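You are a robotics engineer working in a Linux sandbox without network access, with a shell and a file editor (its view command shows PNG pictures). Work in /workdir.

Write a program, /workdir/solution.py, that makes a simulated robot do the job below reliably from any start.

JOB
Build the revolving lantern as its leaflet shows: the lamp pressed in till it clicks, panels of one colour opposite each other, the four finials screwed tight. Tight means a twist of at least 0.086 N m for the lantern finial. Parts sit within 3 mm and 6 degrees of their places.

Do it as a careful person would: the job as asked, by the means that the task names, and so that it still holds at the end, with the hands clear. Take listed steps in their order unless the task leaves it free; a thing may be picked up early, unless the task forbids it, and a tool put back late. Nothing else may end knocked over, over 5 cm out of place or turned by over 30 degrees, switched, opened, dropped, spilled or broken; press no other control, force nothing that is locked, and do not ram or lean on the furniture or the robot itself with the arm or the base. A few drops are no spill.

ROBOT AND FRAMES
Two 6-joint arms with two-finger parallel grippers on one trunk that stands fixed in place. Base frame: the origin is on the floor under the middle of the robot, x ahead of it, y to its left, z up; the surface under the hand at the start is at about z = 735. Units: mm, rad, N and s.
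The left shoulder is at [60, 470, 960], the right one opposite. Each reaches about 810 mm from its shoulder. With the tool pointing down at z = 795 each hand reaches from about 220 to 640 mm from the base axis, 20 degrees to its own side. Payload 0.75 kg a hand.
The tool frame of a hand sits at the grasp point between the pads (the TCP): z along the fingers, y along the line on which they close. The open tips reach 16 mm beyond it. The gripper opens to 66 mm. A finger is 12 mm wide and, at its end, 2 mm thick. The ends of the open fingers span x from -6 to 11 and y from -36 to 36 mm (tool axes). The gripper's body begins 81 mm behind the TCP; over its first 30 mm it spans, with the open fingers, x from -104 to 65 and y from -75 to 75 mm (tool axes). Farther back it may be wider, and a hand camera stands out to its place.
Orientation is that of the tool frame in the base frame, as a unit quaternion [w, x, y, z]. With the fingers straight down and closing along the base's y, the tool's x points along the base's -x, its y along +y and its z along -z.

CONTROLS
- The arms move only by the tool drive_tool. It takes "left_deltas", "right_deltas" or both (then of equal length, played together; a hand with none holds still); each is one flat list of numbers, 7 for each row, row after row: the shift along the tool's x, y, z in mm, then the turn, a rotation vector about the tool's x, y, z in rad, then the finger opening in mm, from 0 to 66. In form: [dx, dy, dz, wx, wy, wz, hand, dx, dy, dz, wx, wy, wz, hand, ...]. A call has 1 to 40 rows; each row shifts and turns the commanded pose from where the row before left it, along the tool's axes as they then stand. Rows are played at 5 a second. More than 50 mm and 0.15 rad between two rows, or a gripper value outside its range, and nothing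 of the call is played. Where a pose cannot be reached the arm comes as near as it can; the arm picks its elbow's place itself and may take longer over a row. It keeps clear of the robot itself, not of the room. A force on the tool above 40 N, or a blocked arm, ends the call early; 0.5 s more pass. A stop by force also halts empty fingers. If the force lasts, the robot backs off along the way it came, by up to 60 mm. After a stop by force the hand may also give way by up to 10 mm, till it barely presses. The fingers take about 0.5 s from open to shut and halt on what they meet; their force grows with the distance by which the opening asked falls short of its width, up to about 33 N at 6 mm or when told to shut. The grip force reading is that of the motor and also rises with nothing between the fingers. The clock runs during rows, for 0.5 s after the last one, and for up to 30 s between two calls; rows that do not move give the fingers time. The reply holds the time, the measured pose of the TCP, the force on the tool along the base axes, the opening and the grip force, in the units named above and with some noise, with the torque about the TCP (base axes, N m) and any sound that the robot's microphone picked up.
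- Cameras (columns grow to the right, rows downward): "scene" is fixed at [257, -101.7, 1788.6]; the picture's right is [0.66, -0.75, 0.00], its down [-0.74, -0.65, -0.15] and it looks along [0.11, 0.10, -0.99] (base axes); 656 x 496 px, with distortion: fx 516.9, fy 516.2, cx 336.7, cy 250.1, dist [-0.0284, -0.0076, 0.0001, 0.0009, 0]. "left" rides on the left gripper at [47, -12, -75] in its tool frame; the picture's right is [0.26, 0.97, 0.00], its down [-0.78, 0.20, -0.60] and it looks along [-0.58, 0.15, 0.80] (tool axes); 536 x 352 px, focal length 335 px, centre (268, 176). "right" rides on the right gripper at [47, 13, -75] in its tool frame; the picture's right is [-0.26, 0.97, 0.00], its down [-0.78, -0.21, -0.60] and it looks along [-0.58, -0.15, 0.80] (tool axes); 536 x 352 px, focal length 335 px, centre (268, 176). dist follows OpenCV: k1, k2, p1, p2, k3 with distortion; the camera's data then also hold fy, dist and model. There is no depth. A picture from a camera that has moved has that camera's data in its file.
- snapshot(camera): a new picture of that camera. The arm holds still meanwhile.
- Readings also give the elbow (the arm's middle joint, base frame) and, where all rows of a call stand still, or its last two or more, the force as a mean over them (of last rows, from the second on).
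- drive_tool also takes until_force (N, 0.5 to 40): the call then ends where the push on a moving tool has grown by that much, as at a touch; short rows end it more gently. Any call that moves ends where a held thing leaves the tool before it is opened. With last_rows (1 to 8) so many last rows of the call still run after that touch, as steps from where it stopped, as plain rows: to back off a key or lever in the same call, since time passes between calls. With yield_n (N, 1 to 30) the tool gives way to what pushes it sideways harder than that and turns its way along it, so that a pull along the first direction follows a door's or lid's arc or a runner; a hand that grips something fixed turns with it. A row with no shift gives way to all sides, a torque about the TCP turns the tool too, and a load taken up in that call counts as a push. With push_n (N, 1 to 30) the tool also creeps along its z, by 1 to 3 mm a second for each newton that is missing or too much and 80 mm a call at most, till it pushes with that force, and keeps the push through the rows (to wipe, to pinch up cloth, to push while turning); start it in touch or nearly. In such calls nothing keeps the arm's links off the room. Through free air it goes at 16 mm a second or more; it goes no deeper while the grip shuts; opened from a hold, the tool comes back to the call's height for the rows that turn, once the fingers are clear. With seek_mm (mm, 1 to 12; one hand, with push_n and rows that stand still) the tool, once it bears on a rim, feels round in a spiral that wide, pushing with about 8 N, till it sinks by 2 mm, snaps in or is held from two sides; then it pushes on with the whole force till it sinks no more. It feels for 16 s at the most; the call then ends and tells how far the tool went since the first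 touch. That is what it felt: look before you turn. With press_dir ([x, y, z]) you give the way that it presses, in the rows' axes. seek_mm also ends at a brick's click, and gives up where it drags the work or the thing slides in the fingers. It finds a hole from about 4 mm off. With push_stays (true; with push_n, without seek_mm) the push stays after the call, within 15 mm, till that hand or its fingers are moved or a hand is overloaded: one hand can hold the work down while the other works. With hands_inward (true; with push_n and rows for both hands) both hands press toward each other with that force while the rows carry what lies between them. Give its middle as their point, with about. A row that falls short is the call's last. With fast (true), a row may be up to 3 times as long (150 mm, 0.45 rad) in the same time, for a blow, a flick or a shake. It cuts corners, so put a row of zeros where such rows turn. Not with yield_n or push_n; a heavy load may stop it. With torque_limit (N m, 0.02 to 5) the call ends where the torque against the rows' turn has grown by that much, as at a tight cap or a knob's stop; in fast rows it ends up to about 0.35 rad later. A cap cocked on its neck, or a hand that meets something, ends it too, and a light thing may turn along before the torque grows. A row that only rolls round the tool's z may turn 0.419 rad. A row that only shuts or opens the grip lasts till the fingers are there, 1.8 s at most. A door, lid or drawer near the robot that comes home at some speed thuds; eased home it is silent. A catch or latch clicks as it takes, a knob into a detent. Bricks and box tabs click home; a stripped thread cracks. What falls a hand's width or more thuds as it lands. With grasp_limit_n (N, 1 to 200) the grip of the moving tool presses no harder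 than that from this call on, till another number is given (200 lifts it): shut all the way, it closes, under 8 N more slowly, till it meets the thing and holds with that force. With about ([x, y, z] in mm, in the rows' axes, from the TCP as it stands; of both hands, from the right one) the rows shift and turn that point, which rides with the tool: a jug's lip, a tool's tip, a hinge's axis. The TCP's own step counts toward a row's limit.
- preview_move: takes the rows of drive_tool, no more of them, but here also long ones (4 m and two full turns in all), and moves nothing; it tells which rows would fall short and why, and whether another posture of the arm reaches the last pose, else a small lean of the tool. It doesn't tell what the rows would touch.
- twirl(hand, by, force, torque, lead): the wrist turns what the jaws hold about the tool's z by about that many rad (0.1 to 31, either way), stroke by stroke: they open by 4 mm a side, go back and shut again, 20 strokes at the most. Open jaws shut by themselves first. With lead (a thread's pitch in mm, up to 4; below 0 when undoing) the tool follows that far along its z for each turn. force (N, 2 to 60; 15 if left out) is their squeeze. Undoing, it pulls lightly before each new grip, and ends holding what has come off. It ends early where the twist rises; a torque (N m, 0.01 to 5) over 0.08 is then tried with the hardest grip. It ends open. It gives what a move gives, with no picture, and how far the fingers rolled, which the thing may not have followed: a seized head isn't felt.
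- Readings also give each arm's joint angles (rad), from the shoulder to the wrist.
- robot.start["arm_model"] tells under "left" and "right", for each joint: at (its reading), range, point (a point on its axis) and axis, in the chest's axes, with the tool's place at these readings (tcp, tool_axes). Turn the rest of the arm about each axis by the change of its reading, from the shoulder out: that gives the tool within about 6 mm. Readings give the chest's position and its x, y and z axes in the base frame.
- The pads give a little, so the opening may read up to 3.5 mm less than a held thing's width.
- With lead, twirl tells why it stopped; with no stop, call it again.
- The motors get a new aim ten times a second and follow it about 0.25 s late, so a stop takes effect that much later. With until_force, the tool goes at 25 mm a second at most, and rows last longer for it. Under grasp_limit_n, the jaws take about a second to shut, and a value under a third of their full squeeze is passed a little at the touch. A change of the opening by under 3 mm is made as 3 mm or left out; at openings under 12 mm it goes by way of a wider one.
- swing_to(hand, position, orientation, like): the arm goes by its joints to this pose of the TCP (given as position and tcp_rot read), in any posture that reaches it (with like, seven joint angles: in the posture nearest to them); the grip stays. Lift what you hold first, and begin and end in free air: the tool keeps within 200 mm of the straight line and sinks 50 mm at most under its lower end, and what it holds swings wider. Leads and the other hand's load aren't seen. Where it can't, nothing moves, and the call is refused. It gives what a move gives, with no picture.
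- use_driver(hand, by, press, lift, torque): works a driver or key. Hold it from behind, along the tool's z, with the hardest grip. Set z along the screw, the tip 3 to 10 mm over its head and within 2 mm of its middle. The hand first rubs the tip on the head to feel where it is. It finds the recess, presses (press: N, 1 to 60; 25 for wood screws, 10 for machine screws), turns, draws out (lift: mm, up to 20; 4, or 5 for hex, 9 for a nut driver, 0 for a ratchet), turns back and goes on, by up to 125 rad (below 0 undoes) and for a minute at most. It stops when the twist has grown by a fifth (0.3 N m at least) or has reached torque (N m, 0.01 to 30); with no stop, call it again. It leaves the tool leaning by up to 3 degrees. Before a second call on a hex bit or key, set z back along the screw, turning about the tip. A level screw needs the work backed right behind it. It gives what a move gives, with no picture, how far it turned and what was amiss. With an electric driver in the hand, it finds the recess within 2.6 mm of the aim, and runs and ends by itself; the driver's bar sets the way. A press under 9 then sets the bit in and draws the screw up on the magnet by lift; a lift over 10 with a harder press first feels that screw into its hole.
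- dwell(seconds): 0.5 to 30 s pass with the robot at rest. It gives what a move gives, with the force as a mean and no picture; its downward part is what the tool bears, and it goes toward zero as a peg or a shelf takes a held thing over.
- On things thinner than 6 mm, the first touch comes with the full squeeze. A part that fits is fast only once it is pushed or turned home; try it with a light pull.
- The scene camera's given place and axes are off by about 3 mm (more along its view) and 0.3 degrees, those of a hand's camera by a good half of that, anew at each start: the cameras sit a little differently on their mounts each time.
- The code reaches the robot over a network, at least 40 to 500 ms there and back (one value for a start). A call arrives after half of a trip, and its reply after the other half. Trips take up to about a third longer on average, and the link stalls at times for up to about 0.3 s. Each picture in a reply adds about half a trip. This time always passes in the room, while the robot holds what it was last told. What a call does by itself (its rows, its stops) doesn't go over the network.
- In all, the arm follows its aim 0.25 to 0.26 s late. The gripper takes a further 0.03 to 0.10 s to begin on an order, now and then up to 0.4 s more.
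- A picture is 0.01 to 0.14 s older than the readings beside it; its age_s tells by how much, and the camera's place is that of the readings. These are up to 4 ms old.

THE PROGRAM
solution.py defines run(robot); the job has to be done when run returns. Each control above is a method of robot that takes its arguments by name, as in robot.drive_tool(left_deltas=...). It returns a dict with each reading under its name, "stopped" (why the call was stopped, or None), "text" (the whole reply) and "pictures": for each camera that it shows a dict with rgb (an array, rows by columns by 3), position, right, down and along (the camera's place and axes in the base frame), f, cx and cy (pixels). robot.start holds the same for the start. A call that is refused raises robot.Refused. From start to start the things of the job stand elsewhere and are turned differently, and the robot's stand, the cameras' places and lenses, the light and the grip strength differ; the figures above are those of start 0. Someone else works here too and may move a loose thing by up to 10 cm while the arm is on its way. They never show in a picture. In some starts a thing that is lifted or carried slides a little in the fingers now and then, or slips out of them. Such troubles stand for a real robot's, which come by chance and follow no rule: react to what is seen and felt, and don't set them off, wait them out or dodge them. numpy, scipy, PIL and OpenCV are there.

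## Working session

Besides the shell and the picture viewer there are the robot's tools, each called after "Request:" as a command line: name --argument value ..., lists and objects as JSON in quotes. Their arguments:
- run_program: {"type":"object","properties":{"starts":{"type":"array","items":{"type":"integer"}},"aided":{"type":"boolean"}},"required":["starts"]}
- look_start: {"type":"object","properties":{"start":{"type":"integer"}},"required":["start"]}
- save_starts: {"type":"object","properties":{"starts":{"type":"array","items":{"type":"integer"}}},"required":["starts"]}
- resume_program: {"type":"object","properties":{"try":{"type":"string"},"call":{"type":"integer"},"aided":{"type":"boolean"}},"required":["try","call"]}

Start 0 reads:
time_s: 0.0
left_position: [363.0, 207.6, 1012.5]
left_tcp_rot: [-0.008, 0.001, 1.0, 0.007]
left_contact_force: [-0.3, -0.5, -0.2]
left_moment: [0.02, 0.01, 0.01]
left_grip_width: 66.0
left_gripper_force: 0.0
left_joint angles: [0.714, 0.161, 0.0, 1.524, 0.0, 1.478, 0.71]
left_elbow: [140.9, 400.0, 1246.7]
right_position: [265.9, -112.4, 1070.4]
right_tcp_rot: [-0.006, -0.003, 1.0, -0.009]
right_contact_force: [0.5, 0.4, -0.7]
right_moment: [0.05, -0.02, -0.02]
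right_grip_width: 66.0
right_gripper_force: 0.1
right_joint angles: [1.047, 0.201, 0.0, 1.276, 0.002, 1.686, 1.042]
right_elbow: [119.2, -368.1, 1242.1]
chest position: [-0.0, -0.0, 959.9]
chest axes: [[1.0, 0.0, 0.0], [0.0, 1.0, 0.0], [0.0, 0.0, 1.0]]
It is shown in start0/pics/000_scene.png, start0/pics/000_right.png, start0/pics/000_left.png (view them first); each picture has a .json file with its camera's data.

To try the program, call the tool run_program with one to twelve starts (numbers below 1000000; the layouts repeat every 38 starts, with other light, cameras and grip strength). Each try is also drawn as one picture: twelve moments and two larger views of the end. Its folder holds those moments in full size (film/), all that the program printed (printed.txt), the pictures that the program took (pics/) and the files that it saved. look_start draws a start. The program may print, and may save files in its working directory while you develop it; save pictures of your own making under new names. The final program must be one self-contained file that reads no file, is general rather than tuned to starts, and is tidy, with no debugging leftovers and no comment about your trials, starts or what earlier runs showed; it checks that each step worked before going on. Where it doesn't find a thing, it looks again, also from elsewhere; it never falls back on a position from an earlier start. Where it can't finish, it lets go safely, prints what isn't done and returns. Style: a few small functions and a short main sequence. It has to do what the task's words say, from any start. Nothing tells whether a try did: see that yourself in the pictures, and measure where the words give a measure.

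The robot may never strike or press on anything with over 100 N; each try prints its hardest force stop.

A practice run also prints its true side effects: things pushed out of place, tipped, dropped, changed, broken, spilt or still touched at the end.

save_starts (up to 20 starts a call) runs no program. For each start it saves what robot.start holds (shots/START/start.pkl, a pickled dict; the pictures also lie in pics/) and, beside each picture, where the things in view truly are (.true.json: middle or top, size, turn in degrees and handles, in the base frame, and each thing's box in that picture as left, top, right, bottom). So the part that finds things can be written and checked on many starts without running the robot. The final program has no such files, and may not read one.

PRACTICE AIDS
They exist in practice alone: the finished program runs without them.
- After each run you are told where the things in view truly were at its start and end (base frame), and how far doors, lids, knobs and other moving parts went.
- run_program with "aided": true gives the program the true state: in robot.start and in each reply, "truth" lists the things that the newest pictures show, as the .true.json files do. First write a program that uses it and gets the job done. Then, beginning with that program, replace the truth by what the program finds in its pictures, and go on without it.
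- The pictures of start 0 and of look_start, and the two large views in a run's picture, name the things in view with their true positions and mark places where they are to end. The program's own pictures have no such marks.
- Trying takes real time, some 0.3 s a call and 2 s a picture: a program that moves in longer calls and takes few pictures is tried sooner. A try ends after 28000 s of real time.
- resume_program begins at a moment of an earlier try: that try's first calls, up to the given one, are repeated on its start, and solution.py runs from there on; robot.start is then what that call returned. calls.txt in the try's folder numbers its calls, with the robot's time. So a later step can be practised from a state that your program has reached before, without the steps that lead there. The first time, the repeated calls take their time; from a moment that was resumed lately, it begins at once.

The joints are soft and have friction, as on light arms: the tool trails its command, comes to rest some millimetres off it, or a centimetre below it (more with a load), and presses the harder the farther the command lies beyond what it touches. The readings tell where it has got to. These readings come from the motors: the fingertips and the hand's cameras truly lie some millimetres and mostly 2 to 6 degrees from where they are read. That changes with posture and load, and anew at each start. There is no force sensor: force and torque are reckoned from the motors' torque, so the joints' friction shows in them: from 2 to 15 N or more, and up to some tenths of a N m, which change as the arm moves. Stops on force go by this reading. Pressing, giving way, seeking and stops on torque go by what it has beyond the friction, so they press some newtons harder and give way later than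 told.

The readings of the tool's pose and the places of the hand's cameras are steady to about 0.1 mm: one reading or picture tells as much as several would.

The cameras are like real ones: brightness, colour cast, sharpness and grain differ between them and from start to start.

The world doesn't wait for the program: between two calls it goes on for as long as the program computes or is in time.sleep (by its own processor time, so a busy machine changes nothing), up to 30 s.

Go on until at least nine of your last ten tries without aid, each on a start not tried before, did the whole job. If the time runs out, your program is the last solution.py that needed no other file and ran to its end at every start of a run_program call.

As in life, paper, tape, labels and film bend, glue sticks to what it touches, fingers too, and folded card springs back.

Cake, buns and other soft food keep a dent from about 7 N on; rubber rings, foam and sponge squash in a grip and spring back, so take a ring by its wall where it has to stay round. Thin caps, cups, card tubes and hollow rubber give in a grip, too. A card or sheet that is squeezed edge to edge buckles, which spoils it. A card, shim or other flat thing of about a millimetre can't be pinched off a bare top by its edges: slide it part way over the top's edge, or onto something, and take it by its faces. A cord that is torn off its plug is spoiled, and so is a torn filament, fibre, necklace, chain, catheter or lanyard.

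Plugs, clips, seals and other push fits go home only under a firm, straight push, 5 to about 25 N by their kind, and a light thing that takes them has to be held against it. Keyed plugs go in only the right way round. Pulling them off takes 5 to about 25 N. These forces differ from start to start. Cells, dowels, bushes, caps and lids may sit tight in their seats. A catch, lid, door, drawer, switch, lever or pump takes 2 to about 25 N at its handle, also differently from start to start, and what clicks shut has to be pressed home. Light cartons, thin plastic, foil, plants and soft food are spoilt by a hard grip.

```bash
cd /workdir; ls -laR . | head -50; cat start0/pics/*.json; nproc; python3 -V
```

```text
.:
total 16
drwxr-xr-x  4 agent agent 4096 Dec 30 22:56 .
drwxr-xr-x 22 root  root  4096 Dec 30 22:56 ..
drwxr-xr-x  2 agent agent 4096 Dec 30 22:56 pics
drwxr-xr-x  3 agent agent 4096 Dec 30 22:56 start0

./pics:
total 8
drwxr-xr-x 2 agent agent 4096 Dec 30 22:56 .
drwxr-xr-x 4 agent agent 4096 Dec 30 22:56 ..

./start0:
total 12
drwxr-xr-x 3 agent agent 4096 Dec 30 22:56 .
drwxr-xr-x 4 agent agent 4096 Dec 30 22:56 ..
drwxr-xr-x 2 agent agent 4096 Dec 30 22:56 pics

./start0/pics:
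total 948
drwxr-xr-x 2 agent agent   4096 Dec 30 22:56 .
drwxr-xr-x 3 agent agent   4096 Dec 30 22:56 ..
-rw-r--r-- 1 agent agent    193 Jan  1  1970 000_left.json
-rw-r--r-- 1 agent agent 255578 Jan  1  1970 000_left.png
-rw-r--r-- 1 agent agent    196 Jan  1  1970 000_right.json
-rw-r--r-- 1 agent agent 263852 Jan  1  1970 000_right.png
-rw-r--r-- 1 agent agent    274 Jan  1  1970 000_scene.json
-rw-r--r-- 1 agent agent 423743 Jan  1  1970 000_scene.png
{"position": [317.5, 194.4, 1089.3], "right": [-0.2523, 0.9675, 0.018], "down": [0.786, 0.1941, 0.587], "along": [0.5644, 0.1623, -0.8094], "f": 334.9, "cx": 268.0, "cy": 176.0, "age_s": 0.038}{"position": [220.1, -98.0, 1146.3], "right": [0.252, 0.9675, -0.0207], "down": [0.7835, -0.1914, 0.5911], "along": [0.568, -0.1652, -0.8063], "f": 334.9, "cx": 268.0, "cy": 176.0, "age_s": 0.041}{"position": [257.0, -101.7, 1788.6], "right": [0.66, -0.7512, 0.0], "down": [-0.7427, -0.6525, -0.1503], "along": [0.1129, 0.0992, -0.9886], "f": 516.9, "cx": 336.7, "cy": 250.1, "fy": 516.2, "dist": [-0.0284, -0.0076, 0.0001, 0.0009, 0], "model": "radial", "age_s": 0.029}2
Python 3.13.15
```

View /workdir/start0/pics/000_scene.png

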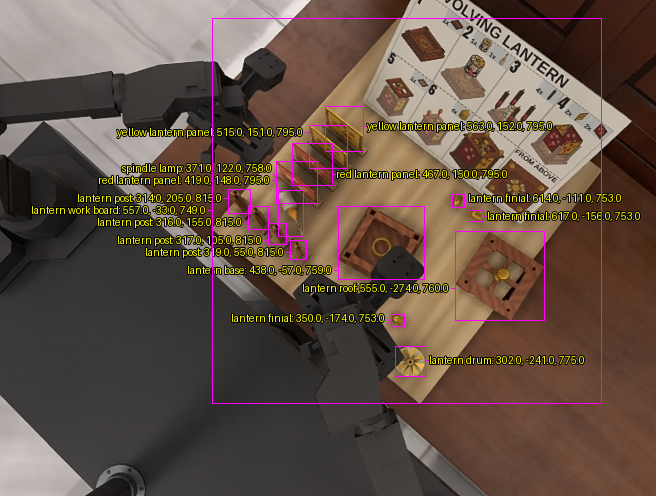

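View /workdir/start0/pics/000_right.png

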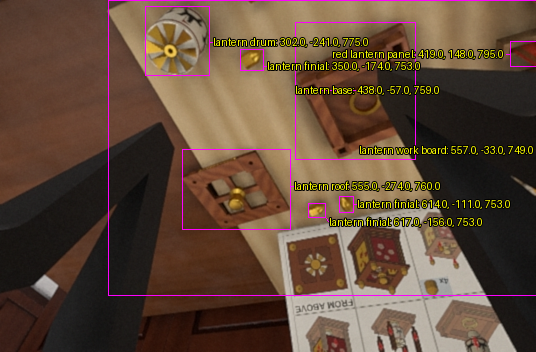

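View /workdir/start0/pics/000_left.png

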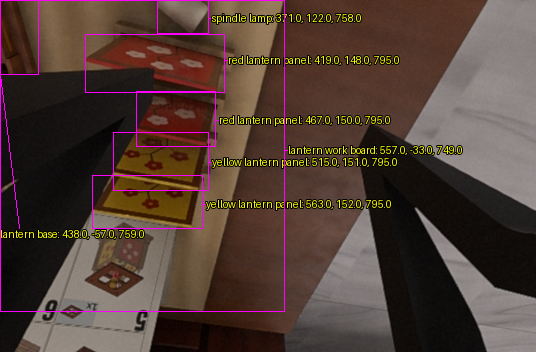

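Request:
save_starts --starts '[0,1,2,3,4,5,6,7,8,9,10,11,12,13,14,15,16,17,18,19]'

```text
shots/0: start.pkl, pics/000_scene.true.json, pics/000_right.true.json, pics/000_left.true.json
shots/1: start.pkl, pics/000_scene.true.json, pics/000_right.true.json, pics/000_left.true.json
shots/2: start.pkl, pics/000_scene.true.json, pics/000_right.true.json, pics/000_left.true.json
shots/3: start.pkl, pics/000_scene.true.json, pics/000_right.true.json, pics/000_left.true.json
shots/4: start.pkl, pics/000_scene.true.json, pics/000_right.true.json, pics/000_left.true.json
shots/5: start.pkl, pics/000_scene.true.json, pics/000_right.true.json, pics/000_left.true.json
shots/6: start.pkl, pics/000_scene.true.json, pics/000_right.true.json, pics/000_left.true.json
shots/7: start.pkl, pics/000_scene.true.json, pics/000_right.true.json, pics/000_left.true.json
shots/8: start.pkl, pics/000_scene.true.json, pics/000_right.true.json, pics/000_left.true.json
shots/9: start.pkl, pics/000_scene.true.json, pics/000_right.true.json, pics/000_left.true.json
shots/10: start.pkl, pics/000_scene.true.json, pics/000_right.true.json, pics/000_left.true.json
shots/11: start.pkl, pics/000_scene.true.json, pics/000_right.true.json, pics/000_left.true.json
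shots/12: start.pkl, pics/000_scene.true.json, pics/000_right.true.json, pics/000_left.true.json
shots/13: start.pkl, pics/000_scene.true.json, pics/000_right.true.json, pics/000_left.true.json
shots/14: start.pkl, pics/000_scene.true.json, pics/000_right.true.json, pics/000_left.true.json
shots/15: start.pkl, pics/000_scene.true.json, pics/000_right.true.json, pics/000_left.true.json
shots/16: start.pkl, pics/000_scene.true.json, pics/000_right.true.json, pics/000_left.true.json
shots/17: start.pkl, pics/000_scene.true.json, pics/000_right.true.json, pics/000_left.true.json
shots/18: start.pkl, pics/000_scene.true.json, pics/000_right.true.json, pics/000_left.true.json
shots/19: start.pkl, pics/000_scene.true.json, pics/000_right.true.json, pics/000_left.true.json
```

Request:
look_start --start 1

```text
time_s: 0.0
left_position: [379.1, 174.7, 979.3]
left_tcp_rot: [-0.009, 0.002, 1.0, 0.008]
left_contact_force: [-0.3, -0.2, -0.5]
left_moment: [-0.03, -0.01, 0.03]
left_grip_width: 66.0
left_gripper_force: 0.0
left_joint angles: [0.747, 0.293, 0.0, 1.449, 0.0, 1.424, 0.744]
left_elbow: [165.9, 371.9, 1230.2]
right_position: [277.0, -79.2, 1069.9]
right_tcp_rot: [-0.005, -0.004, 1.0, -0.009]
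right_contact_force: [1.0, 0.1, -0.1]
right_moment: [0.01, 0.0, -0.02]
right_grip_width: 66.0
right_gripper_force: 0.1
right_joint angles: [1.063, 0.333, 0.0, 1.084, 0.002, 1.744, 1.056]
right_elbow: [135.0, -335.0, 1223.9]
chest position: [-0.0, 0.0, 959.8]
chest axes: [[1.0, 0.0, 0.0], [0.0, 1.0, 0.0], [0.0, 0.0, 1.0]]
pictures: runs/002_start1/pics/000_scene.png, runs/002_start1/pics/000_right.png, runs/002_start1/pics/000_left.png
```

```bash
cd /workdir; ls -R shots/0 runs; cat shots/0/pics/000_scene.true.json; echo; python3 -c "
import pickle
d=pickle.load(open('shots/0/start.pkl','rb'))
for k,v in d.items():
    if k=='pictures':
        for c,p in v.items(): print(c,{a:(b.shape if a=='rgb' else b) for a,b in p.items()})
    else: print(k,':',v)
"; pip list 2>/dev/null
```

```text
runs:
002_start1

runs/002_start1:
pics

runs/002_start1/pics:
000_left.json
000_left.png
000_right.json
000_right.png
000_scene.json
000_scene.png

shots/0:
pics
start.pkl

shots/0/pics:
000_left.json
000_left.png
000_left.true.json
000_right.json
000_right.png
000_right.true.json
000_scene.json
000_scene.png
000_scene.true.json
{"time_s": 0.0, "things": [{"name": "lantern base", "centre": [438.0, -57.0, 759.0], "size": [130.0, 130.0, 31.0], "yaw": 101.0, "tilt": 0, "foot_top_z": [744.0, 775.0], "box": [338, 206, 424, 279]}, {"name": "lantern drum", "centre": [302.0, -241.0, 775.0], "size": [54.0, 54.0, 63.0], "yaw": -69.0, "tilt": 0, "foot_top_z": [744.0, 807.0], "box": [395, 346, 425, 376]}, {"name": "lantern post", "centre": [314.0, 205.0, 815.0], "size": [16.0, 16.0, 139.0], "yaw": -88.0, "tilt": 0, "foot_top_z": [746.0, 885.0], "box": [228, 189, 250, 213]}, {"name": "lantern post", "centre": [316.0, 155.0, 815.0], "size": [16.0, 16.0, 139.0], "yaw": -88.0, "tilt": 0, "foot_top_z":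 [746.0, 885.0], "box": [248, 206, 268, 229]}, {"name": "lantern post", "centre": [317.0, 105.0, 815.0], "size": [16.0, 16.0, 139.0], "yaw": -88.0, "tilt": 0, "foot_top_z": [746.0, 885.0], "box": [268, 223, 286, 244]}, {"name": "lantern post", "centre": [319.0, 55.0, 815.0], "size": [16.0, 16.0, 139.0], "yaw": -88.0, "tilt": 0, "foot_top_z": [746.0, 885.0], "box": [290, 240, 306, 259]}, {"name": "red lantern panel", "centre": [419.0, 148.0, 795.0], "size": [93.0, 3.0, 103.0], "yaw": -88.0, "tilt": 2, "foot_top_z": [744.0, 847.0], "box": [276, 161, 317, 203]}, {"name": "yellow lantern panel", "centre": [515.0, 151.0, 795.0], "size": [93.0, 3.0, 103.0], "yaw": -88.0, "tilt": 2, "foot_top_z": [744.0, 847.0], "box": [309, 125, 347, 168]}, {"name": "red lantern panel", "centre": [467.0, 150.0, 795.0], "size": [93.0, 3.0, 103.0], "yaw": -88.0, "tilt": 2, "foot_top_z": [744.0, 847.0], "box": [292, 143, 332, 185]}, {"name": "yellow lantern panel", "centre": [563.0, 152.0, 795.0], "size": [93.0, 3.0, 103.0], "yaw": -88.0, "tilt": 2, "foot_top_z": [744.0, 847.0], "box": [325, 106, 363, 151]}, {"name": "lantern roof", "centre": [555.0, -274.0, 760.0], "size": [130.0, 130.0, 32.0], "yaw": 97.0, "tilt": 0, "foot_top_z": [744.0, 776.0], "box": [455, 231, 544, 320]}, {"name": "spindle lamp", "centre": [371.0, 122.0, 758.0], "size": [28.0, 28.0, 97.0], "yaw": -115.0, "tilt": 90, "foot_top_z": [744.0, 772.0], "box": [278, 190, 303, 236]}, {"name": "lantern finial", "centre": [350.0, -174.0, 753.0], "size": [19.0, 19.0, 25.0], "yaw": 50.0, "tilt": 90, "foot_top_z": [744.0, 763.0], "box": [391, 314, 404, 326]}, {"name": "lantern finial", "centre": [617.0, -156.0, 753.0], "size": [19.0, 19.0, 25.0], "yaw": 111.0, "tilt": 90, "foot_top_z": [744.0, 763.0], "box": [469, 210, 483, 221]}, {"name":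 "lantern finial", "centre": [614.0, -111.0, 753.0], "size": [19.0, 19.0, 25.0], "yaw": 147.0, "tilt": 90, "foot_top_z": [744.0, 763.0], "box": [452, 194, 464, 207]}, {"name": "lantern work board", "centre": [557.0, -33.0, 749.0], "size": [550.0, 620.0, 29.0], "yaw": -88.0, "tilt": 0, "foot_top_z": [735.0, 764.0], "box": [212, 18, 601, 403]}]}
stopped : None
text : time_s: 0.0
left_position: [363.0, 207.6, 1012.5]
left_tcp_rot: [-0.008, 0.001, 1.0, 0.007]
left_contact_force: [-0.3, -0.5, -0.2]
left_moment: [0.02, 0.01, 0.01]
left_grip_width: 66.0
left_gripper_force: 0.0
left_joint angles: [0.714, 0.161, 0.0, 1.524, 0.0, 1.478, 0.71]
left_elbow: [140.9, 400.0, 1246.7]
right_position: [265.9, -112.4, 1070.4]
right_tcp_rot: [-0.006, -0.003, 1.0, -0.009]
right_contact_force: [0.5, 0.4, -0.7]
right_moment: [0.05, -0.02, -0.02]
right_grip_width: 66.0
right_gripper_force: 0.1
right_joint angles: [1.047, 0.201, 0.0, 1.276, 0.002, 1.686, 1.042]
right_elbow: [119.2, -368.1, 1242.1]
chest position: [-0.0, -0.0, 959.9]
chest axes: [[1.0, 0.0, 0.0], [0.0, 1.0, 0.0], [0.0, 0.0, 1.0]]
time_s : 0.0
left_position : [363.0, 207.6, 1012.5]
left_tcp_rot : [-0.008, 0.001, 1.0, 0.007]
left_contact_force : [-0.3, -0.5, -0.2]
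left_moment : [0.02, 0.01, 0.01]
left_grip_width : 66.0
left_gripper_force : 0.0
left_joint angles : [0.714, 0.161, 0.0, 1.524, 0.0, 1.478, 0.71]
left_elbow : [140.9, 400.0, 1246.7]
right_position : [265.9, -112.4, 1070.4]
right_tcp_rot : [-0.006, -0.003, 1.0, -0.009]
right_contact_force : [0.5, 0.4, -0.7]
right_moment : [0.05, -0.02, -0.02]
right_grip_width : 66.0
right_gripper_force : 0.1
right_joint angles : [1.047, 0.201, 0.0, 1.276, 0.002, 1.686, 1.042]
right_elbow : [119.2, -368.1, 1242.1]
chest position : [-0.0, -0.0, 959.9]
chest axes : [[1.0, 0.0, 0.0], [0.0, 1.0, 0.0], [0.0, 0.0, 1.0]]
scene {'position': array([ 257. , -101.7, 1788.6]), 'right': array([ 0.66  , -0.7512,  0.    ]), 'down': array([-0.7427, -0.6525, -0.1503]), 'along': array([ 0.1129,  0.0992, -0.9886]), 'f': 516.9, 'cx': 336.7, 'cy': 250.1, 'fy': 516.2, 'dist': array([-0.0284, -0.0076,  0.0001,  0.0009,  0.    ]), 'model': 'radial', 'age_s': 0.029, 'rgb': (496, 656, 3)}
right {'position': array([ 220.1,  -98. , 1146.3]), 'right': array([ 0.252 ,  0.9675, -0.0207]), 'down': array([ 0.7835, -0.1914,  0.5911]), 'along': array([ 0.568 , -0.1652, -0.8063]), 'f': 334.9, 'cx': 268.0, 'cy': 176.0, 'age_s': 0.041, 'rgb': (352, 536, 3)}
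left {'position': array([ 317.5,  194.4, 1089.3]), 'right': array([-0.2523,  0.9675,  0.018 ]), 'down': array([0.786 , 0.1941, 0.587 ]), 'along': array([ 0.5644,  0.1623, -0.8094]), 'f': 334.9, 'cx': 268.0, 'cy': 176.0, 'age_s': 0.038, 'rgb': (352, 536, 3)}
arm_model : {'left': {'at': [0.71401, 0.16109, 0.0, 1.52402, -0.00017, 1.47812, 0.7107], 'range': [[-3.05433, 3.05433], [-1.81514, 1.22173], [0.0, 0.0], [0.03491, 3.10669], [-3.05433, 3.05433], [-1.8326, 2.19911], [-3.05433, 3.05433]], 'point': [[60.0, 470.0, -48.0], [60.0, 470.0, 0.0], [60.0, 470.0, 0.0], [140.8, 400.0, 286.6], [291.0, 269.9, 263.7], [366.0, 204.8, 252.3], [364.3, 206.3, 147.6]], 'axis': [[0.0, 0.0, -1.0], [0.6549, 0.7557, 0.0], [0.0, 0.0, 0.0], [0.6549, 0.7557, 0.0], [-0.7508, 0.6506, 0.1141], [0.6549, 0.7557, 0.0002], [0.0163, -0.0143, 0.9998]], 'slides': [False, False, False, False, False, False, False], 'tcp': [362.9, 207.6, 52.6], 'tool_axes': [[-0.9999, 0.0025, 0.0155], [0.0027, 0.9999, 0.0143], [-0.0155, 0.0143, -0.9998]]}, 'right': {'at': [1.04755, 0.20089, 0.0, 1.27636, 0.0014, 1.68616, 1.04196], 'range': [[-3.05433, 3.05433], [-1.81514, 1.22173], [0.0, 0.0], [0.03491, 3.10669], [-3.05433, 3.05433], [-1.8326, 2.19911], [-3.05433, 3.05433]], 'point': [[60.0, -470.0, -48.1], [60.0, -470.0, 0.0], [60.0, -470.0, 0.0], [119.1, -367.6, 282.1], [218.6, -195.1, 300.8], [268.3, -108.9, 310.1], [267.1, -110.8, 205.4]], 'axis': [[0.0, 0.0, 1.0], [-0.8662, 0.4997, 0.0], [0.0, 0.0, 0.0], [-0.8662, 0.4997, 0.0], [0.4976, 0.8624, 0.0934], [-0.8662, 0.4996, 0.0015], [-0.0122, -0.0182, -0.9998]], 'slides': [False, False, False, False, False, False, False], 'tcp': [266.0, -112.5, 110.4], 'tool_axes': [[-0.9999, -0.0048, 0.0115], [-0.005, 0.9998, -0.0182], [-0.0114, -0.0182, -0.9998]]}}
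```

View /workdir/runs/002_start1/pics/000_scene.png

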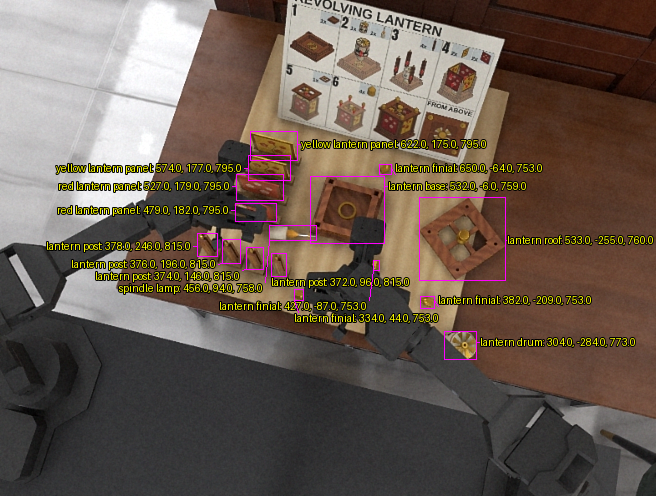

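Request:
save_starts --starts '[20,21,22,23,24,25,26,27,28,29,30,31,32,33,34,35,36,37,38,39]'

```text
shots/20: start.pkl, pics/000_scene.true.json, pics/000_right.true.json, pics/000_left.true.json
shots/21: start.pkl, pics/000_scene.true.json, pics/000_right.true.json, pics/000_left.true.json
shots/22: start.pkl, pics/000_scene.true.json, pics/000_right.true.json, pics/000_left.true.json
shots/23: start.pkl, pics/000_scene.true.json, pics/000_right.true.json, pics/000_left.true.json
shots/24: start.pkl, pics/000_scene.true.json, pics/000_right.true.json, pics/000_left.true.json
shots/25: start.pkl, pics/000_scene.true.json, pics/000_right.true.json, pics/000_left.true.json
shots/26: start.pkl, pics/000_scene.true.json, pics/000_right.true.json, pics/000_left.true.json
shots/27: start.pkl, pics/000_scene.true.json, pics/000_right.true.json, pics/000_left.true.json
shots/28: start.pkl, pics/000_scene.true.json, pics/000_right.true.json, pics/000_left.true.json
shots/29: start.pkl, pics/000_scene.true.json, pics/000_right.true.json, pics/000_left.true.json
shots/30: start.pkl, pics/000_scene.true.json, pics/000_right.true.json, pics/000_left.true.json
shots/31: start.pkl, pics/000_scene.true.json, pics/000_right.true.json, pics/000_left.true.json
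shots/32: start.pkl, pics/000_scene.true.json, pics/000_right.true.json, pics/000_left.true.json
shots/33: start.pkl, pics/000_scene.true.json, pics/000_right.true.json, pics/000_left.true.json
shots/34: start.pkl, pics/000_scene.true.json, pics/000_right.true.json, pics/000_left.true.json
shots/35: start.pkl, pics/000_scene.true.json, pics/000_right.true.json, pics/000_left.true.json
shots/36: start.pkl, pics/000_scene.true.json, pics/000_right.true.json, pics/000_left.true.json
shots/37: start.pkl, pics/000_scene.true.json, pics/000_right.true.json, pics/000_left.true.json
shots/38: start.pkl, pics/000_scene.true.json, pics/000_right.true.json, pics/000_left.true.json
shots/39: start.pkl, pics/000_scene.true.json, pics/000_right.true.json, pics/000_left.true.json
```

```bash
cd /workdir; mkdir -p v; python3 -c "
import cv2,numpy as np
for g in range(4):
    ims=[cv2.imread(f'shots/{i}/pics/000_scene.png') for i in range(g*6,g*6+6)]
    cv2.imwrite(f'v/m{g}.png',np.vstack([np.hstack(ims[:3]),np.hstack(ims[3:])]))
"; python3 -c "import scipy,cv2,PIL,numpy;print(scipy.__version__,cv2.__version__,numpy.__version__)"; python3 -c "import matplotlib"; which gcc; free -g
```

```text
1.16.1 4.12.0 2.3.5
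               total        used        free      shared  buff/cache   available
Mem:               3           0           3           0           0           3
Swap:              0           0           0Traceback (most recent call last):
  File "<string>", line 1, in <module>
    import matplotlib
ModuleNotFoundError: No module named 'matplotlib'
which: no gcc in (/usr/local/sbin:/usr/local/bin:/usr/sbin:/usr/bin:/sbin:/bin)
```

View /workdir/v/m0.png

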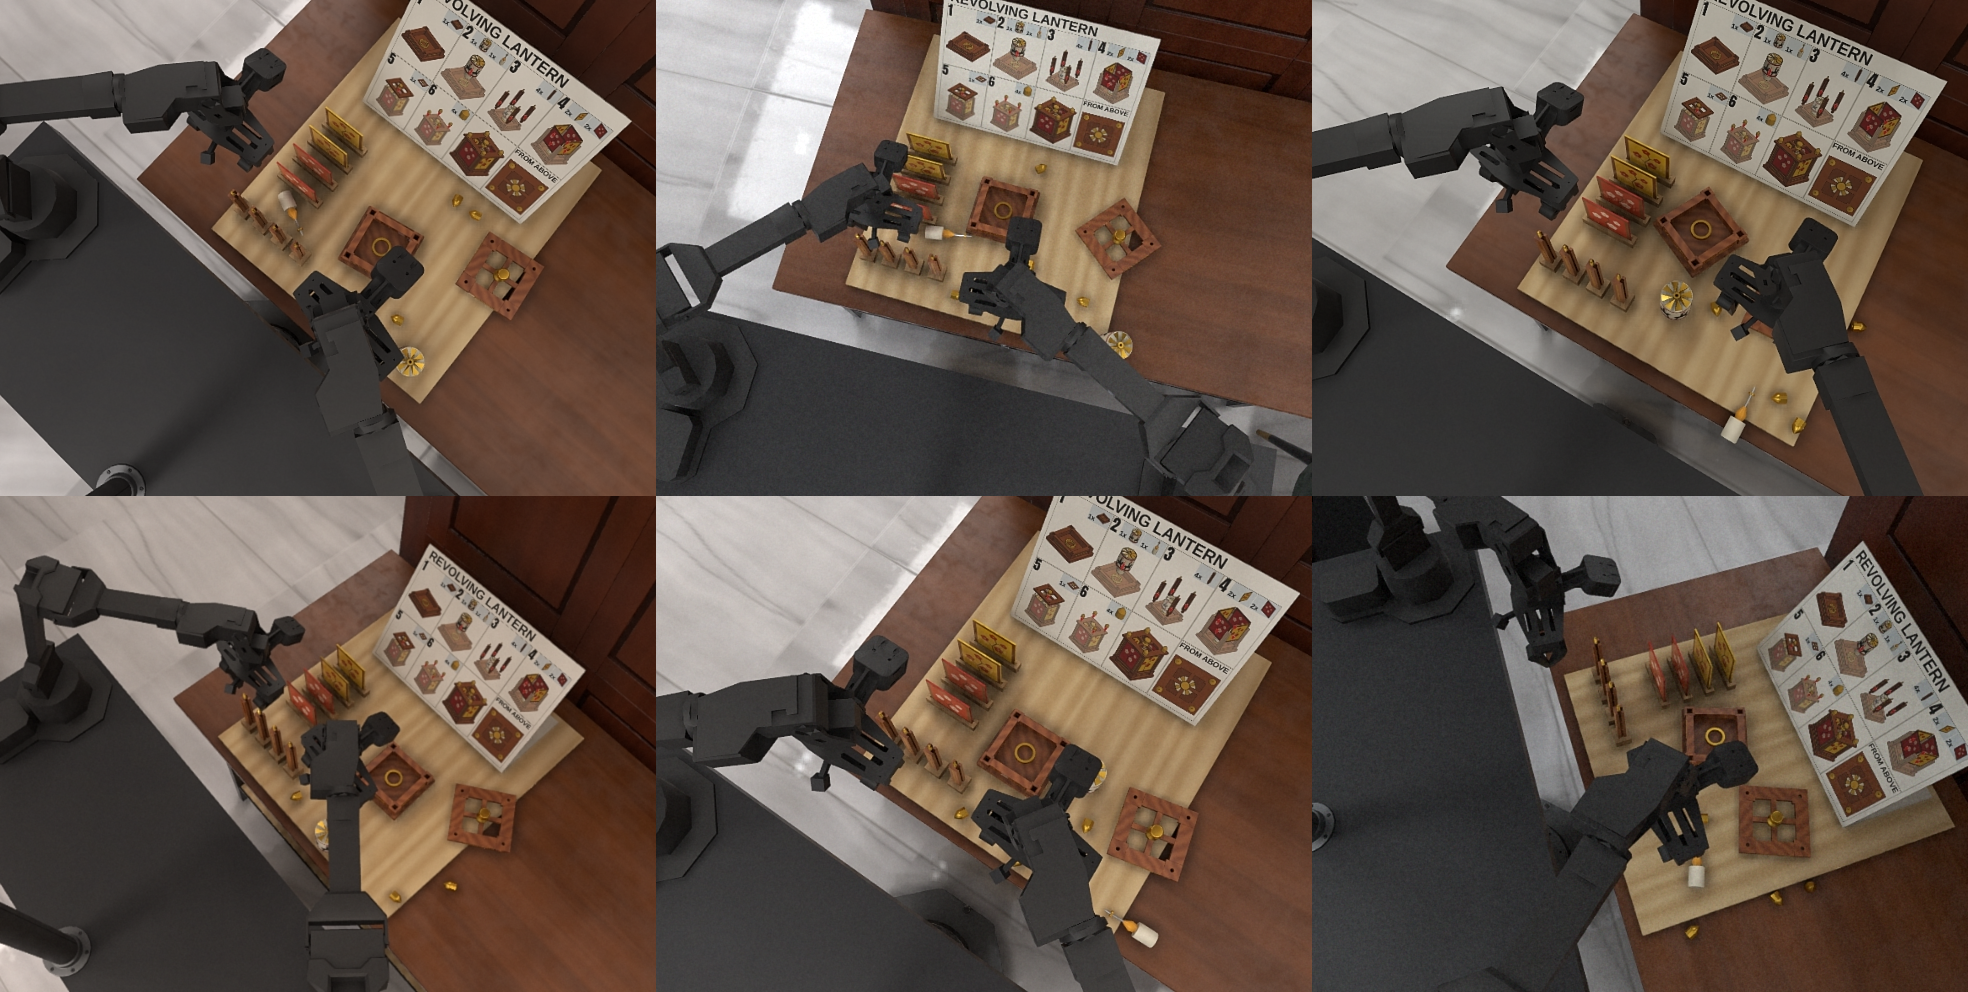

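```bash
cd /workdir; cat > tr.py <<'E'
import json,pickle,numpy as np
def truth(i):
    th={}
    for c in ('scene','left','right'):
        for t in json.load(open(f'shots/{i}/pics/000_{c}.true.json'))['things']:
            th[(t['name'],tuple(t['centre']))]=t
    return list(th.values())
if __name__=='__main__':
  for i in range(40):
    T=truth(i)
    d=pickle.load(open(f'shots/{i}/start.pkl','rb'))
    s=d['pictures']['scene']
    f=lambda n:' '.join('(%d,%d,%d|%d,%d)'%(*t['centre'],t['yaw'],t['tilt']) for t in T if n in t['name'])
    print(i,'cam',s['position'].round(),s['f'],'board',f('board'),'base',f('base'),'roof',f('roof'),'drum',f('drum'),'lamp',f('lamp'))
    print('     fin',f('finial'), set(t['name'] for t in T)-{'lantern base','lantern drum','lantern post','red lantern panel','yellow lantern panel','lantern roof','spindle lamp','lantern finial','lantern work board'})
E
python3 tr.py; python3 -c "
import cv2
im=cv2.imread('shots/4/pics/000_scene.png')[0:240,340:656]
cv2.imwrite('v/a.png',cv2.resize(im,None,fx=4,fy=4,interpolation=cv2.INTER_CUBIC))"
```

```text
0 cam [ 257. -102. 1789.] 516.9 board (557,-33,749|-88,0) base (438,-57,759|101,0) roof (555,-274,760|97,0) drum (302,-241,775|-69,0) lamp (371,122,758|-115,90)
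     fin (350,-174,753|50,90) (617,-156,753|111,90) (614,-111,753|147,90) set()
1 cam [  88.  -89. 2086.] 658.9 board  base (532,-6,759|-92,0) roof (533,-255,760|-42,0) drum (304,-284,773|125,17) lamp (456,94,758|7,90)
     fin (382,-209,753|-10,88) (427,-87,753|88,87) (650,-64,753|43,88) (334,44,753|3,88) set()
2 cam [ 149. -130. 1720.] 561.4 board  base (549,-5,759|-27,0) roof (499,-210,760|-178,0) drum (403,-32,775|36,0) lamp (294,-216,753|170,83)
     fin (430,-99,753|152,90) (318,-306,753|125,90) (345,-259,753|85,90) (529,-333,744|-162,88) set()
3 cam [  50. -465. 2071.] 658.9 board  base (504,-116,759|3,0) roof (590,-302,760|37,0) drum (311,-127,775|-42,0) lamp (405,-53,758|-150,90)
     fin (319,-9,753|115,90) (425,64,753|127,90) (334,-309,753|-89,90) (435,-360,744|-146,88) set()
4 cam [ 247.  -76. 1748.] 558.8 board  base (515,31,759|-90,0) roof (519,-238,760|101,0) drum (539,-87,775|-72,0) lamp (359,-280,750|-89,89)
     fin (406,15,753|69,90) (464,-133,753|144,90) (358,67,753|99,90) (345,-63,753|119,90) set()
5 cam [ 282. -385. 1699.] 520.9 board  base (534,-27,759|-109,0) roof (581,-217,760|158,0) drum (314,-123,775|-175,0) lamp (418,-243,758|66,90)
     fin (596,-350,747|-58,0) (371,-354,744|115,88) (451,-171,753|140,90) (531,-351,744|-165,88) set()
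6 cam [ 275.  582. 1468.] 650.4 board  base (526,-91,759|92,0) roof (540,-235,760|-178,0) drum (414,177,775|173,0) lamp (546,22,758|165,90)
     fin (443,-239,753|-40,90) (649,-272,753|142,90) (629,-143,753|-65,90) (432,-69,753|57,90) set()
7 cam [ 249.   26. 1789.] 482.8 board  base (489,5,759|-91,0) roof (553,-218,760|-53,0) drum (290,-66,775|174,0) lamp (407,-95,758|133,90)
     fin (347,-69,753|43,90) (512,-96,753|-28,90) (310,66,753|-146,90) (313,-293,744|-89,88) set()
8 cam [ 111.  374. 2122.] 658.9 board  base (594,-27,759|117,0) roof (593,-255,760|143,0) drum (390,9,775|119,0) lamp (463,419,749|-102,90)
     fin (462,-4,753|44,90) (405,-120,753|164,90) (346,-73,753|7,90) (505,96,753|-156,90) set()
9 cam [ 246.  -37. 1754.] 497.2 board  base (535,-106,759|-93,0) roof (601,-305,760|4,0) drum (334,-141,775|109,0) lamp (464,-268,758|41,90)
     fin (564,-205,753|50,90) (419,-4,753|33,90) (329,-15,753|177,90) (426,-93,753|25,90) set()
10 cam [ 211. -128. 1797.] 493.4 board  base (464,7,759|9,0) roof (560,-220,760|174,0) drum (371,-179,775|-58,0) lamp (485,278,750|77,89)
     fin (255,-137,753|-118,87) (297,-318,744|-125,90) (264,-93,753|172,88) (310,-266,753|139,88) set()
11 cam [ 268. -273. 1789.] 476.1 board  base (537,-37,759|-25,0) roof (591,-280,760|64,0) drum (351,-36,775|7,0) lamp (543,84,758|152,90)
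     fin (311,-287,753|112,90) (504,-161,753|17,90) (434,70,753|99,90) (472,-233,753|83,90) set()
12 cam [ 246. -563. 1628.] 534.6 board  base (533,-55,759|21,0) roof (606,-250,760|8,0) drum (409,-108,775|-179,0) lamp (347,286,749|-9,90)
     fin (309,-181,753|-174,90) (338,-301,753|-65,90) (500,-267,753|131,90) (459,-364,744|-60,88) set()
13 cam [  41. -961. 1509.] 658.9 board  base (571,26,759|-176,0) roof (628,-199,760|-58,0) drum (475,-238,775|-175,0) lamp (378,65,758|134,90)
     fin (499,-70,753|96,88) (468,149,753|-80,88) (366,-14,753|40,88) (425,-123,753|64,88) set()
14 cam [ 232. -306. 1725.] 498.5 board  base (468,-13,759|145,0) roof (515,-215,760|-89,0) drum (304,-111,775|-104,0) lamp (408,-223,758|21,90)
     fin (331,-276,753|64,90) (449,-337,744|-84,90) (328,0,753|-64,90) (512,-345,744|146,128) set()
15 cam [ 297.  -64. 1780.] 564.2 board  base (540,-41,759|-93,0) roof (499,-329,759|111,5) drum (364,-293,775|0,0) lamp (428,7,758|39,90)
     fin (529,54,753|-114,90) (328,-223,753|-120,90) (430,-79,753|-18,90) (295,-318,744|173,88) set()
16 cam [ 324.    0. 1806.] 473.8 board  base (580,-56,759|120,0) roof (624,-323,760|94,0) drum (470,-229,775|117,0) lamp (373,235,749|-114,90)
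     fin (542,-376,744|-142,128) (442,-77,753|173,90) (389,-228,753|5,90) (410,-267,753|-42,90) set()
17 cam [ 137.  302. 2061.] 658.9 board  base (543,-25,759|-89,0) roof (614,-270,760|84,0) drum (432,93,775|-106,0) lamp (330,-7,758|162,90)
     fin (370,-72,753|98,90) (516,-116,753|-119,90) (643,-139,753|22,90) (470,-129,753|-61,90) set()
18 cam [ 214. -201. 1736.] 463.7 board  base (468,-6,759|-90,0) roof (490,-238,760|2,0) drum (350,-86,775|25,0) lamp (396,270,758|66,90)
     fin (342,-314,744|79,88) (267,-237,753|83,88) (374,72,753|20,88) (452,-107,753|56,88) set()
19 cam [ 130. -120. 2070.] 639.3 board  base (523,55,759|84,0) roof (602,-139,760|96,0) drum (345,-233,775|58,0) lamp (353,318,758|106,90)
     fin (403,-260,744|-120,88) (486,-193,753|149,88) (422,9,753|161,88) (348,-68,753|-177,88) set()
20 cam [  30. -245. 2076.] 639.4 board  base (481,-19,759|100,0) roof (502,-237,760|-30,0) drum (353,-84,775|-73,0) lamp (471,214,758|-121,90)
     fin (312,-294,753|28,88) (317,-16,753|62,88) (272,-214,753|54,88) (629,-163,753|105,88) set()
21 cam [ 245.   25. 1796.] 488.5 board  base (539,-83,759|-86,0) roof (606,-352,760|-9,0) drum (648,4,775|66,0) lamp (339,-174,758|100,90)
     fin (303,-51,753|104,90) (367,-343,753|-97,90) (582,31,753|-99,90) (438,-79,753|92,90) set()
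22 cam [ 296. -379. 1759.] 639.9 board  base (525,-47,759|-113,0) roof (631,-268,760|-172,0) drum (508,-274,775|-18,0) lamp (513,243,749|-168,90)
     fin (335,-224,753|47,90) (416,-124,753|5,90) (638,58,753|105,90) (327,-13,753|19,90) set()
23 cam [ 312.  -25. 1758.] 483.4 board  base (539,-85,759|-88,0) roof (518,-327,760|-73,0) drum (341,-388,772|103,14) lamp (405,-70,758|3,90)
     fin (517,-178,753|101,88) (409,-338,753|159,88) (443,-173,753|112,88) (451,-114,753|33,88) set()
24 cam [ 102. -141. 2089.] 658.9 board  base (515,-136,759|-85,0) roof (579,-350,760|-163,0) drum (427,-313,775|99,0) lamp (323,-337,761|-141,74)
     fin (688,-180,753|121,88) (408,-372,753|159,88) (402,-4,753|-130,88) (458,-240,753|-167,88) set()
25 cam [ 200. -109. 1812.] 490.6 board  base (612,-116,759|-174,0) roof (584,-310,760|52,0) drum (339,-35,775|-85,0) lamp (487,-169,758|8,90)
     fin (296,-219,753|27,90) (297,-351,744|104,88) (450,-297,753|-9,90) (305,-93,753|-120,90) set()
26 cam [ 249. -151. 1754.] 472.9 board  base (482,27,759|-87,0) roof (507,-210,760|84,0) drum (331,-112,775|-14,0) lamp (355,242,758|112,90)
     fin (344,-234,753|101,90) (270,-173,753|-160,90) (347,189,753|-141,90) (391,-15,753|155,90) set()
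27 cam [ 252. -306. 1772.] 511.5 board  base (527,3,759|48,0) roof (576,-278,760|137,0) drum (433,142,775|90,0) lamp (415,-291,758|-148,90)
     fin (328,-266,753|152,90) (294,-169,753|132,90) (447,-227,753|98,90) (616,-132,753|61,90) set()
28 cam [  24.  -85. 1732.] 560.5 board  base (489,-42,759|-93,0) roof (524,-325,760|46,5) drum (372,-111,775|105,0) lamp (615,-54,758|158,90)
     fin (402,-302,753|-5,88) (486,-135,753|89,88) (590,-146,753|49,88) (402,-190,753|142,88) set()
29 cam [ 312.  -80. 1793.] 504.6 board  base (531,-105,759|-57,0) roof (614,-301,760|28,0) drum (335,-140,775|-34,0) lamp (437,60,758|74,90)
     fin (412,-204,753|-165,90) (390,-360,753|73,90) (453,-240,753|174,90) (326,-11,753|32,90) set()
30 cam [ 316. -309. 1772.] 589.6 board  base (583,-46,759|-87,0) roof (632,-332,759|21,6) drum (397,-123,775|-170,0) lamp (350,12,758|-139,90)
     fin (464,-157,753|79,90) (490,-101,753|-101,90) (430,-307,753|30,90) (510,-305,753|55,90) set()
31 cam [ 160. -191. 1765.] 505.7 board  base (476,-49,759|-90,0) roof (523,-283,760|-121,0) drum (353,-140,775|65,0) lamp (415,-328,750|-22,89)
     fin (410,-283,753|3,88) (370,-44,753|133,88) (527,-167,753|175,88) (318,-216,753|59,88) set()
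32 cam [ 100. -193. 2084.] 658.9 board  base (618,-65,759|-178,0) roof (554,-292,759|5,7) drum (385,-63,775|-55,0) lamp (383,-281,758|-80,90)
     fin (339,108,753|43,90) (460,6,753|57,90) (663,-260,753|-15,90) (433,-304,744|125,90) set()
33 cam [ 115.   -5. 2092.] 658.9 board  base (606,-191,759|81,0) roof (463,-383,759|-140,5) drum (323,-160,775|-148,0) lamp (299,-56,758|74,90)
     fin (427,-141,753|-6,90) (364,-61,753|5,90) (309,-308,753|-21,90) (301,-269,753|93,90) set()
34 cam [  91. -237. 2088.] 658.9 board  base (498,-77,759|-133,0) roof (571,-282,760|-84,0) drum (332,-118,775|-170,0) lamp (400,212,750|91,88)
     fin (461,-246,753|24,88) (389,-269,753|81,88) (295,-40,753|-145,85) (447,-196,753|96,88) set()
35 cam [ 154.  -59. 1818.] 518.8 board  base (481,-54,759|-90,0) roof (547,-331,760|36,6) drum (305,-53,775|-112,0) lamp (370,128,758|-99,90)
     fin (270,-315,753|24,90) (411,-183,753|77,90) (442,-144,753|11,90) (354,-122,753|21,90) set()
36 cam [  97.  -79. 2091.] 658.9 board  base (491,-70,759|-93,0) roof (511,-256,760|-93,0) drum (367,-306,775|-99,0) lamp (285,-67,758|105,90)
     fin (293,0,753|77,90) (385,69,753|152,90) (449,-409,744|-72,90) (619,-201,753|115,90) set()
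37 cam [  50. -780. 1365.] 630.1 board  base (483,-51,759|91,0) roof (529,-295,760|150,0) drum (373,-223,775|-34,0) lamp (305,231,749|-130,90)
     fin (408,-323,753|58,90) (419,-139,753|120,90) (276,-408,744|117,90) (369,-144,753|-32,90) set()
38 cam [   7.  -56. 2092.] 658.9 board  base (438,-57,759|101,0) roof (555,-274,760|97,0) drum (302,-241,775|-69,0) lamp (371,122,758|-115,90)
     fin (350,-174,753|50,90) (285,-145,753|110,90) (617,-156,753|111,90) (614,-111,753|147,90) set()
39 cam [ 262. -137. 1763.] 484.6 board  base (532,-6,759|-92,0) roof (533,-255,760|-42,0) drum (304,-284,773|125,17) lamp (456,94,758|7,90)
     fin (382,-209,753|-10,88) (427,-87,753|88,87) (650,-64,753|43,88) (334,44,753|3,88) set()
```

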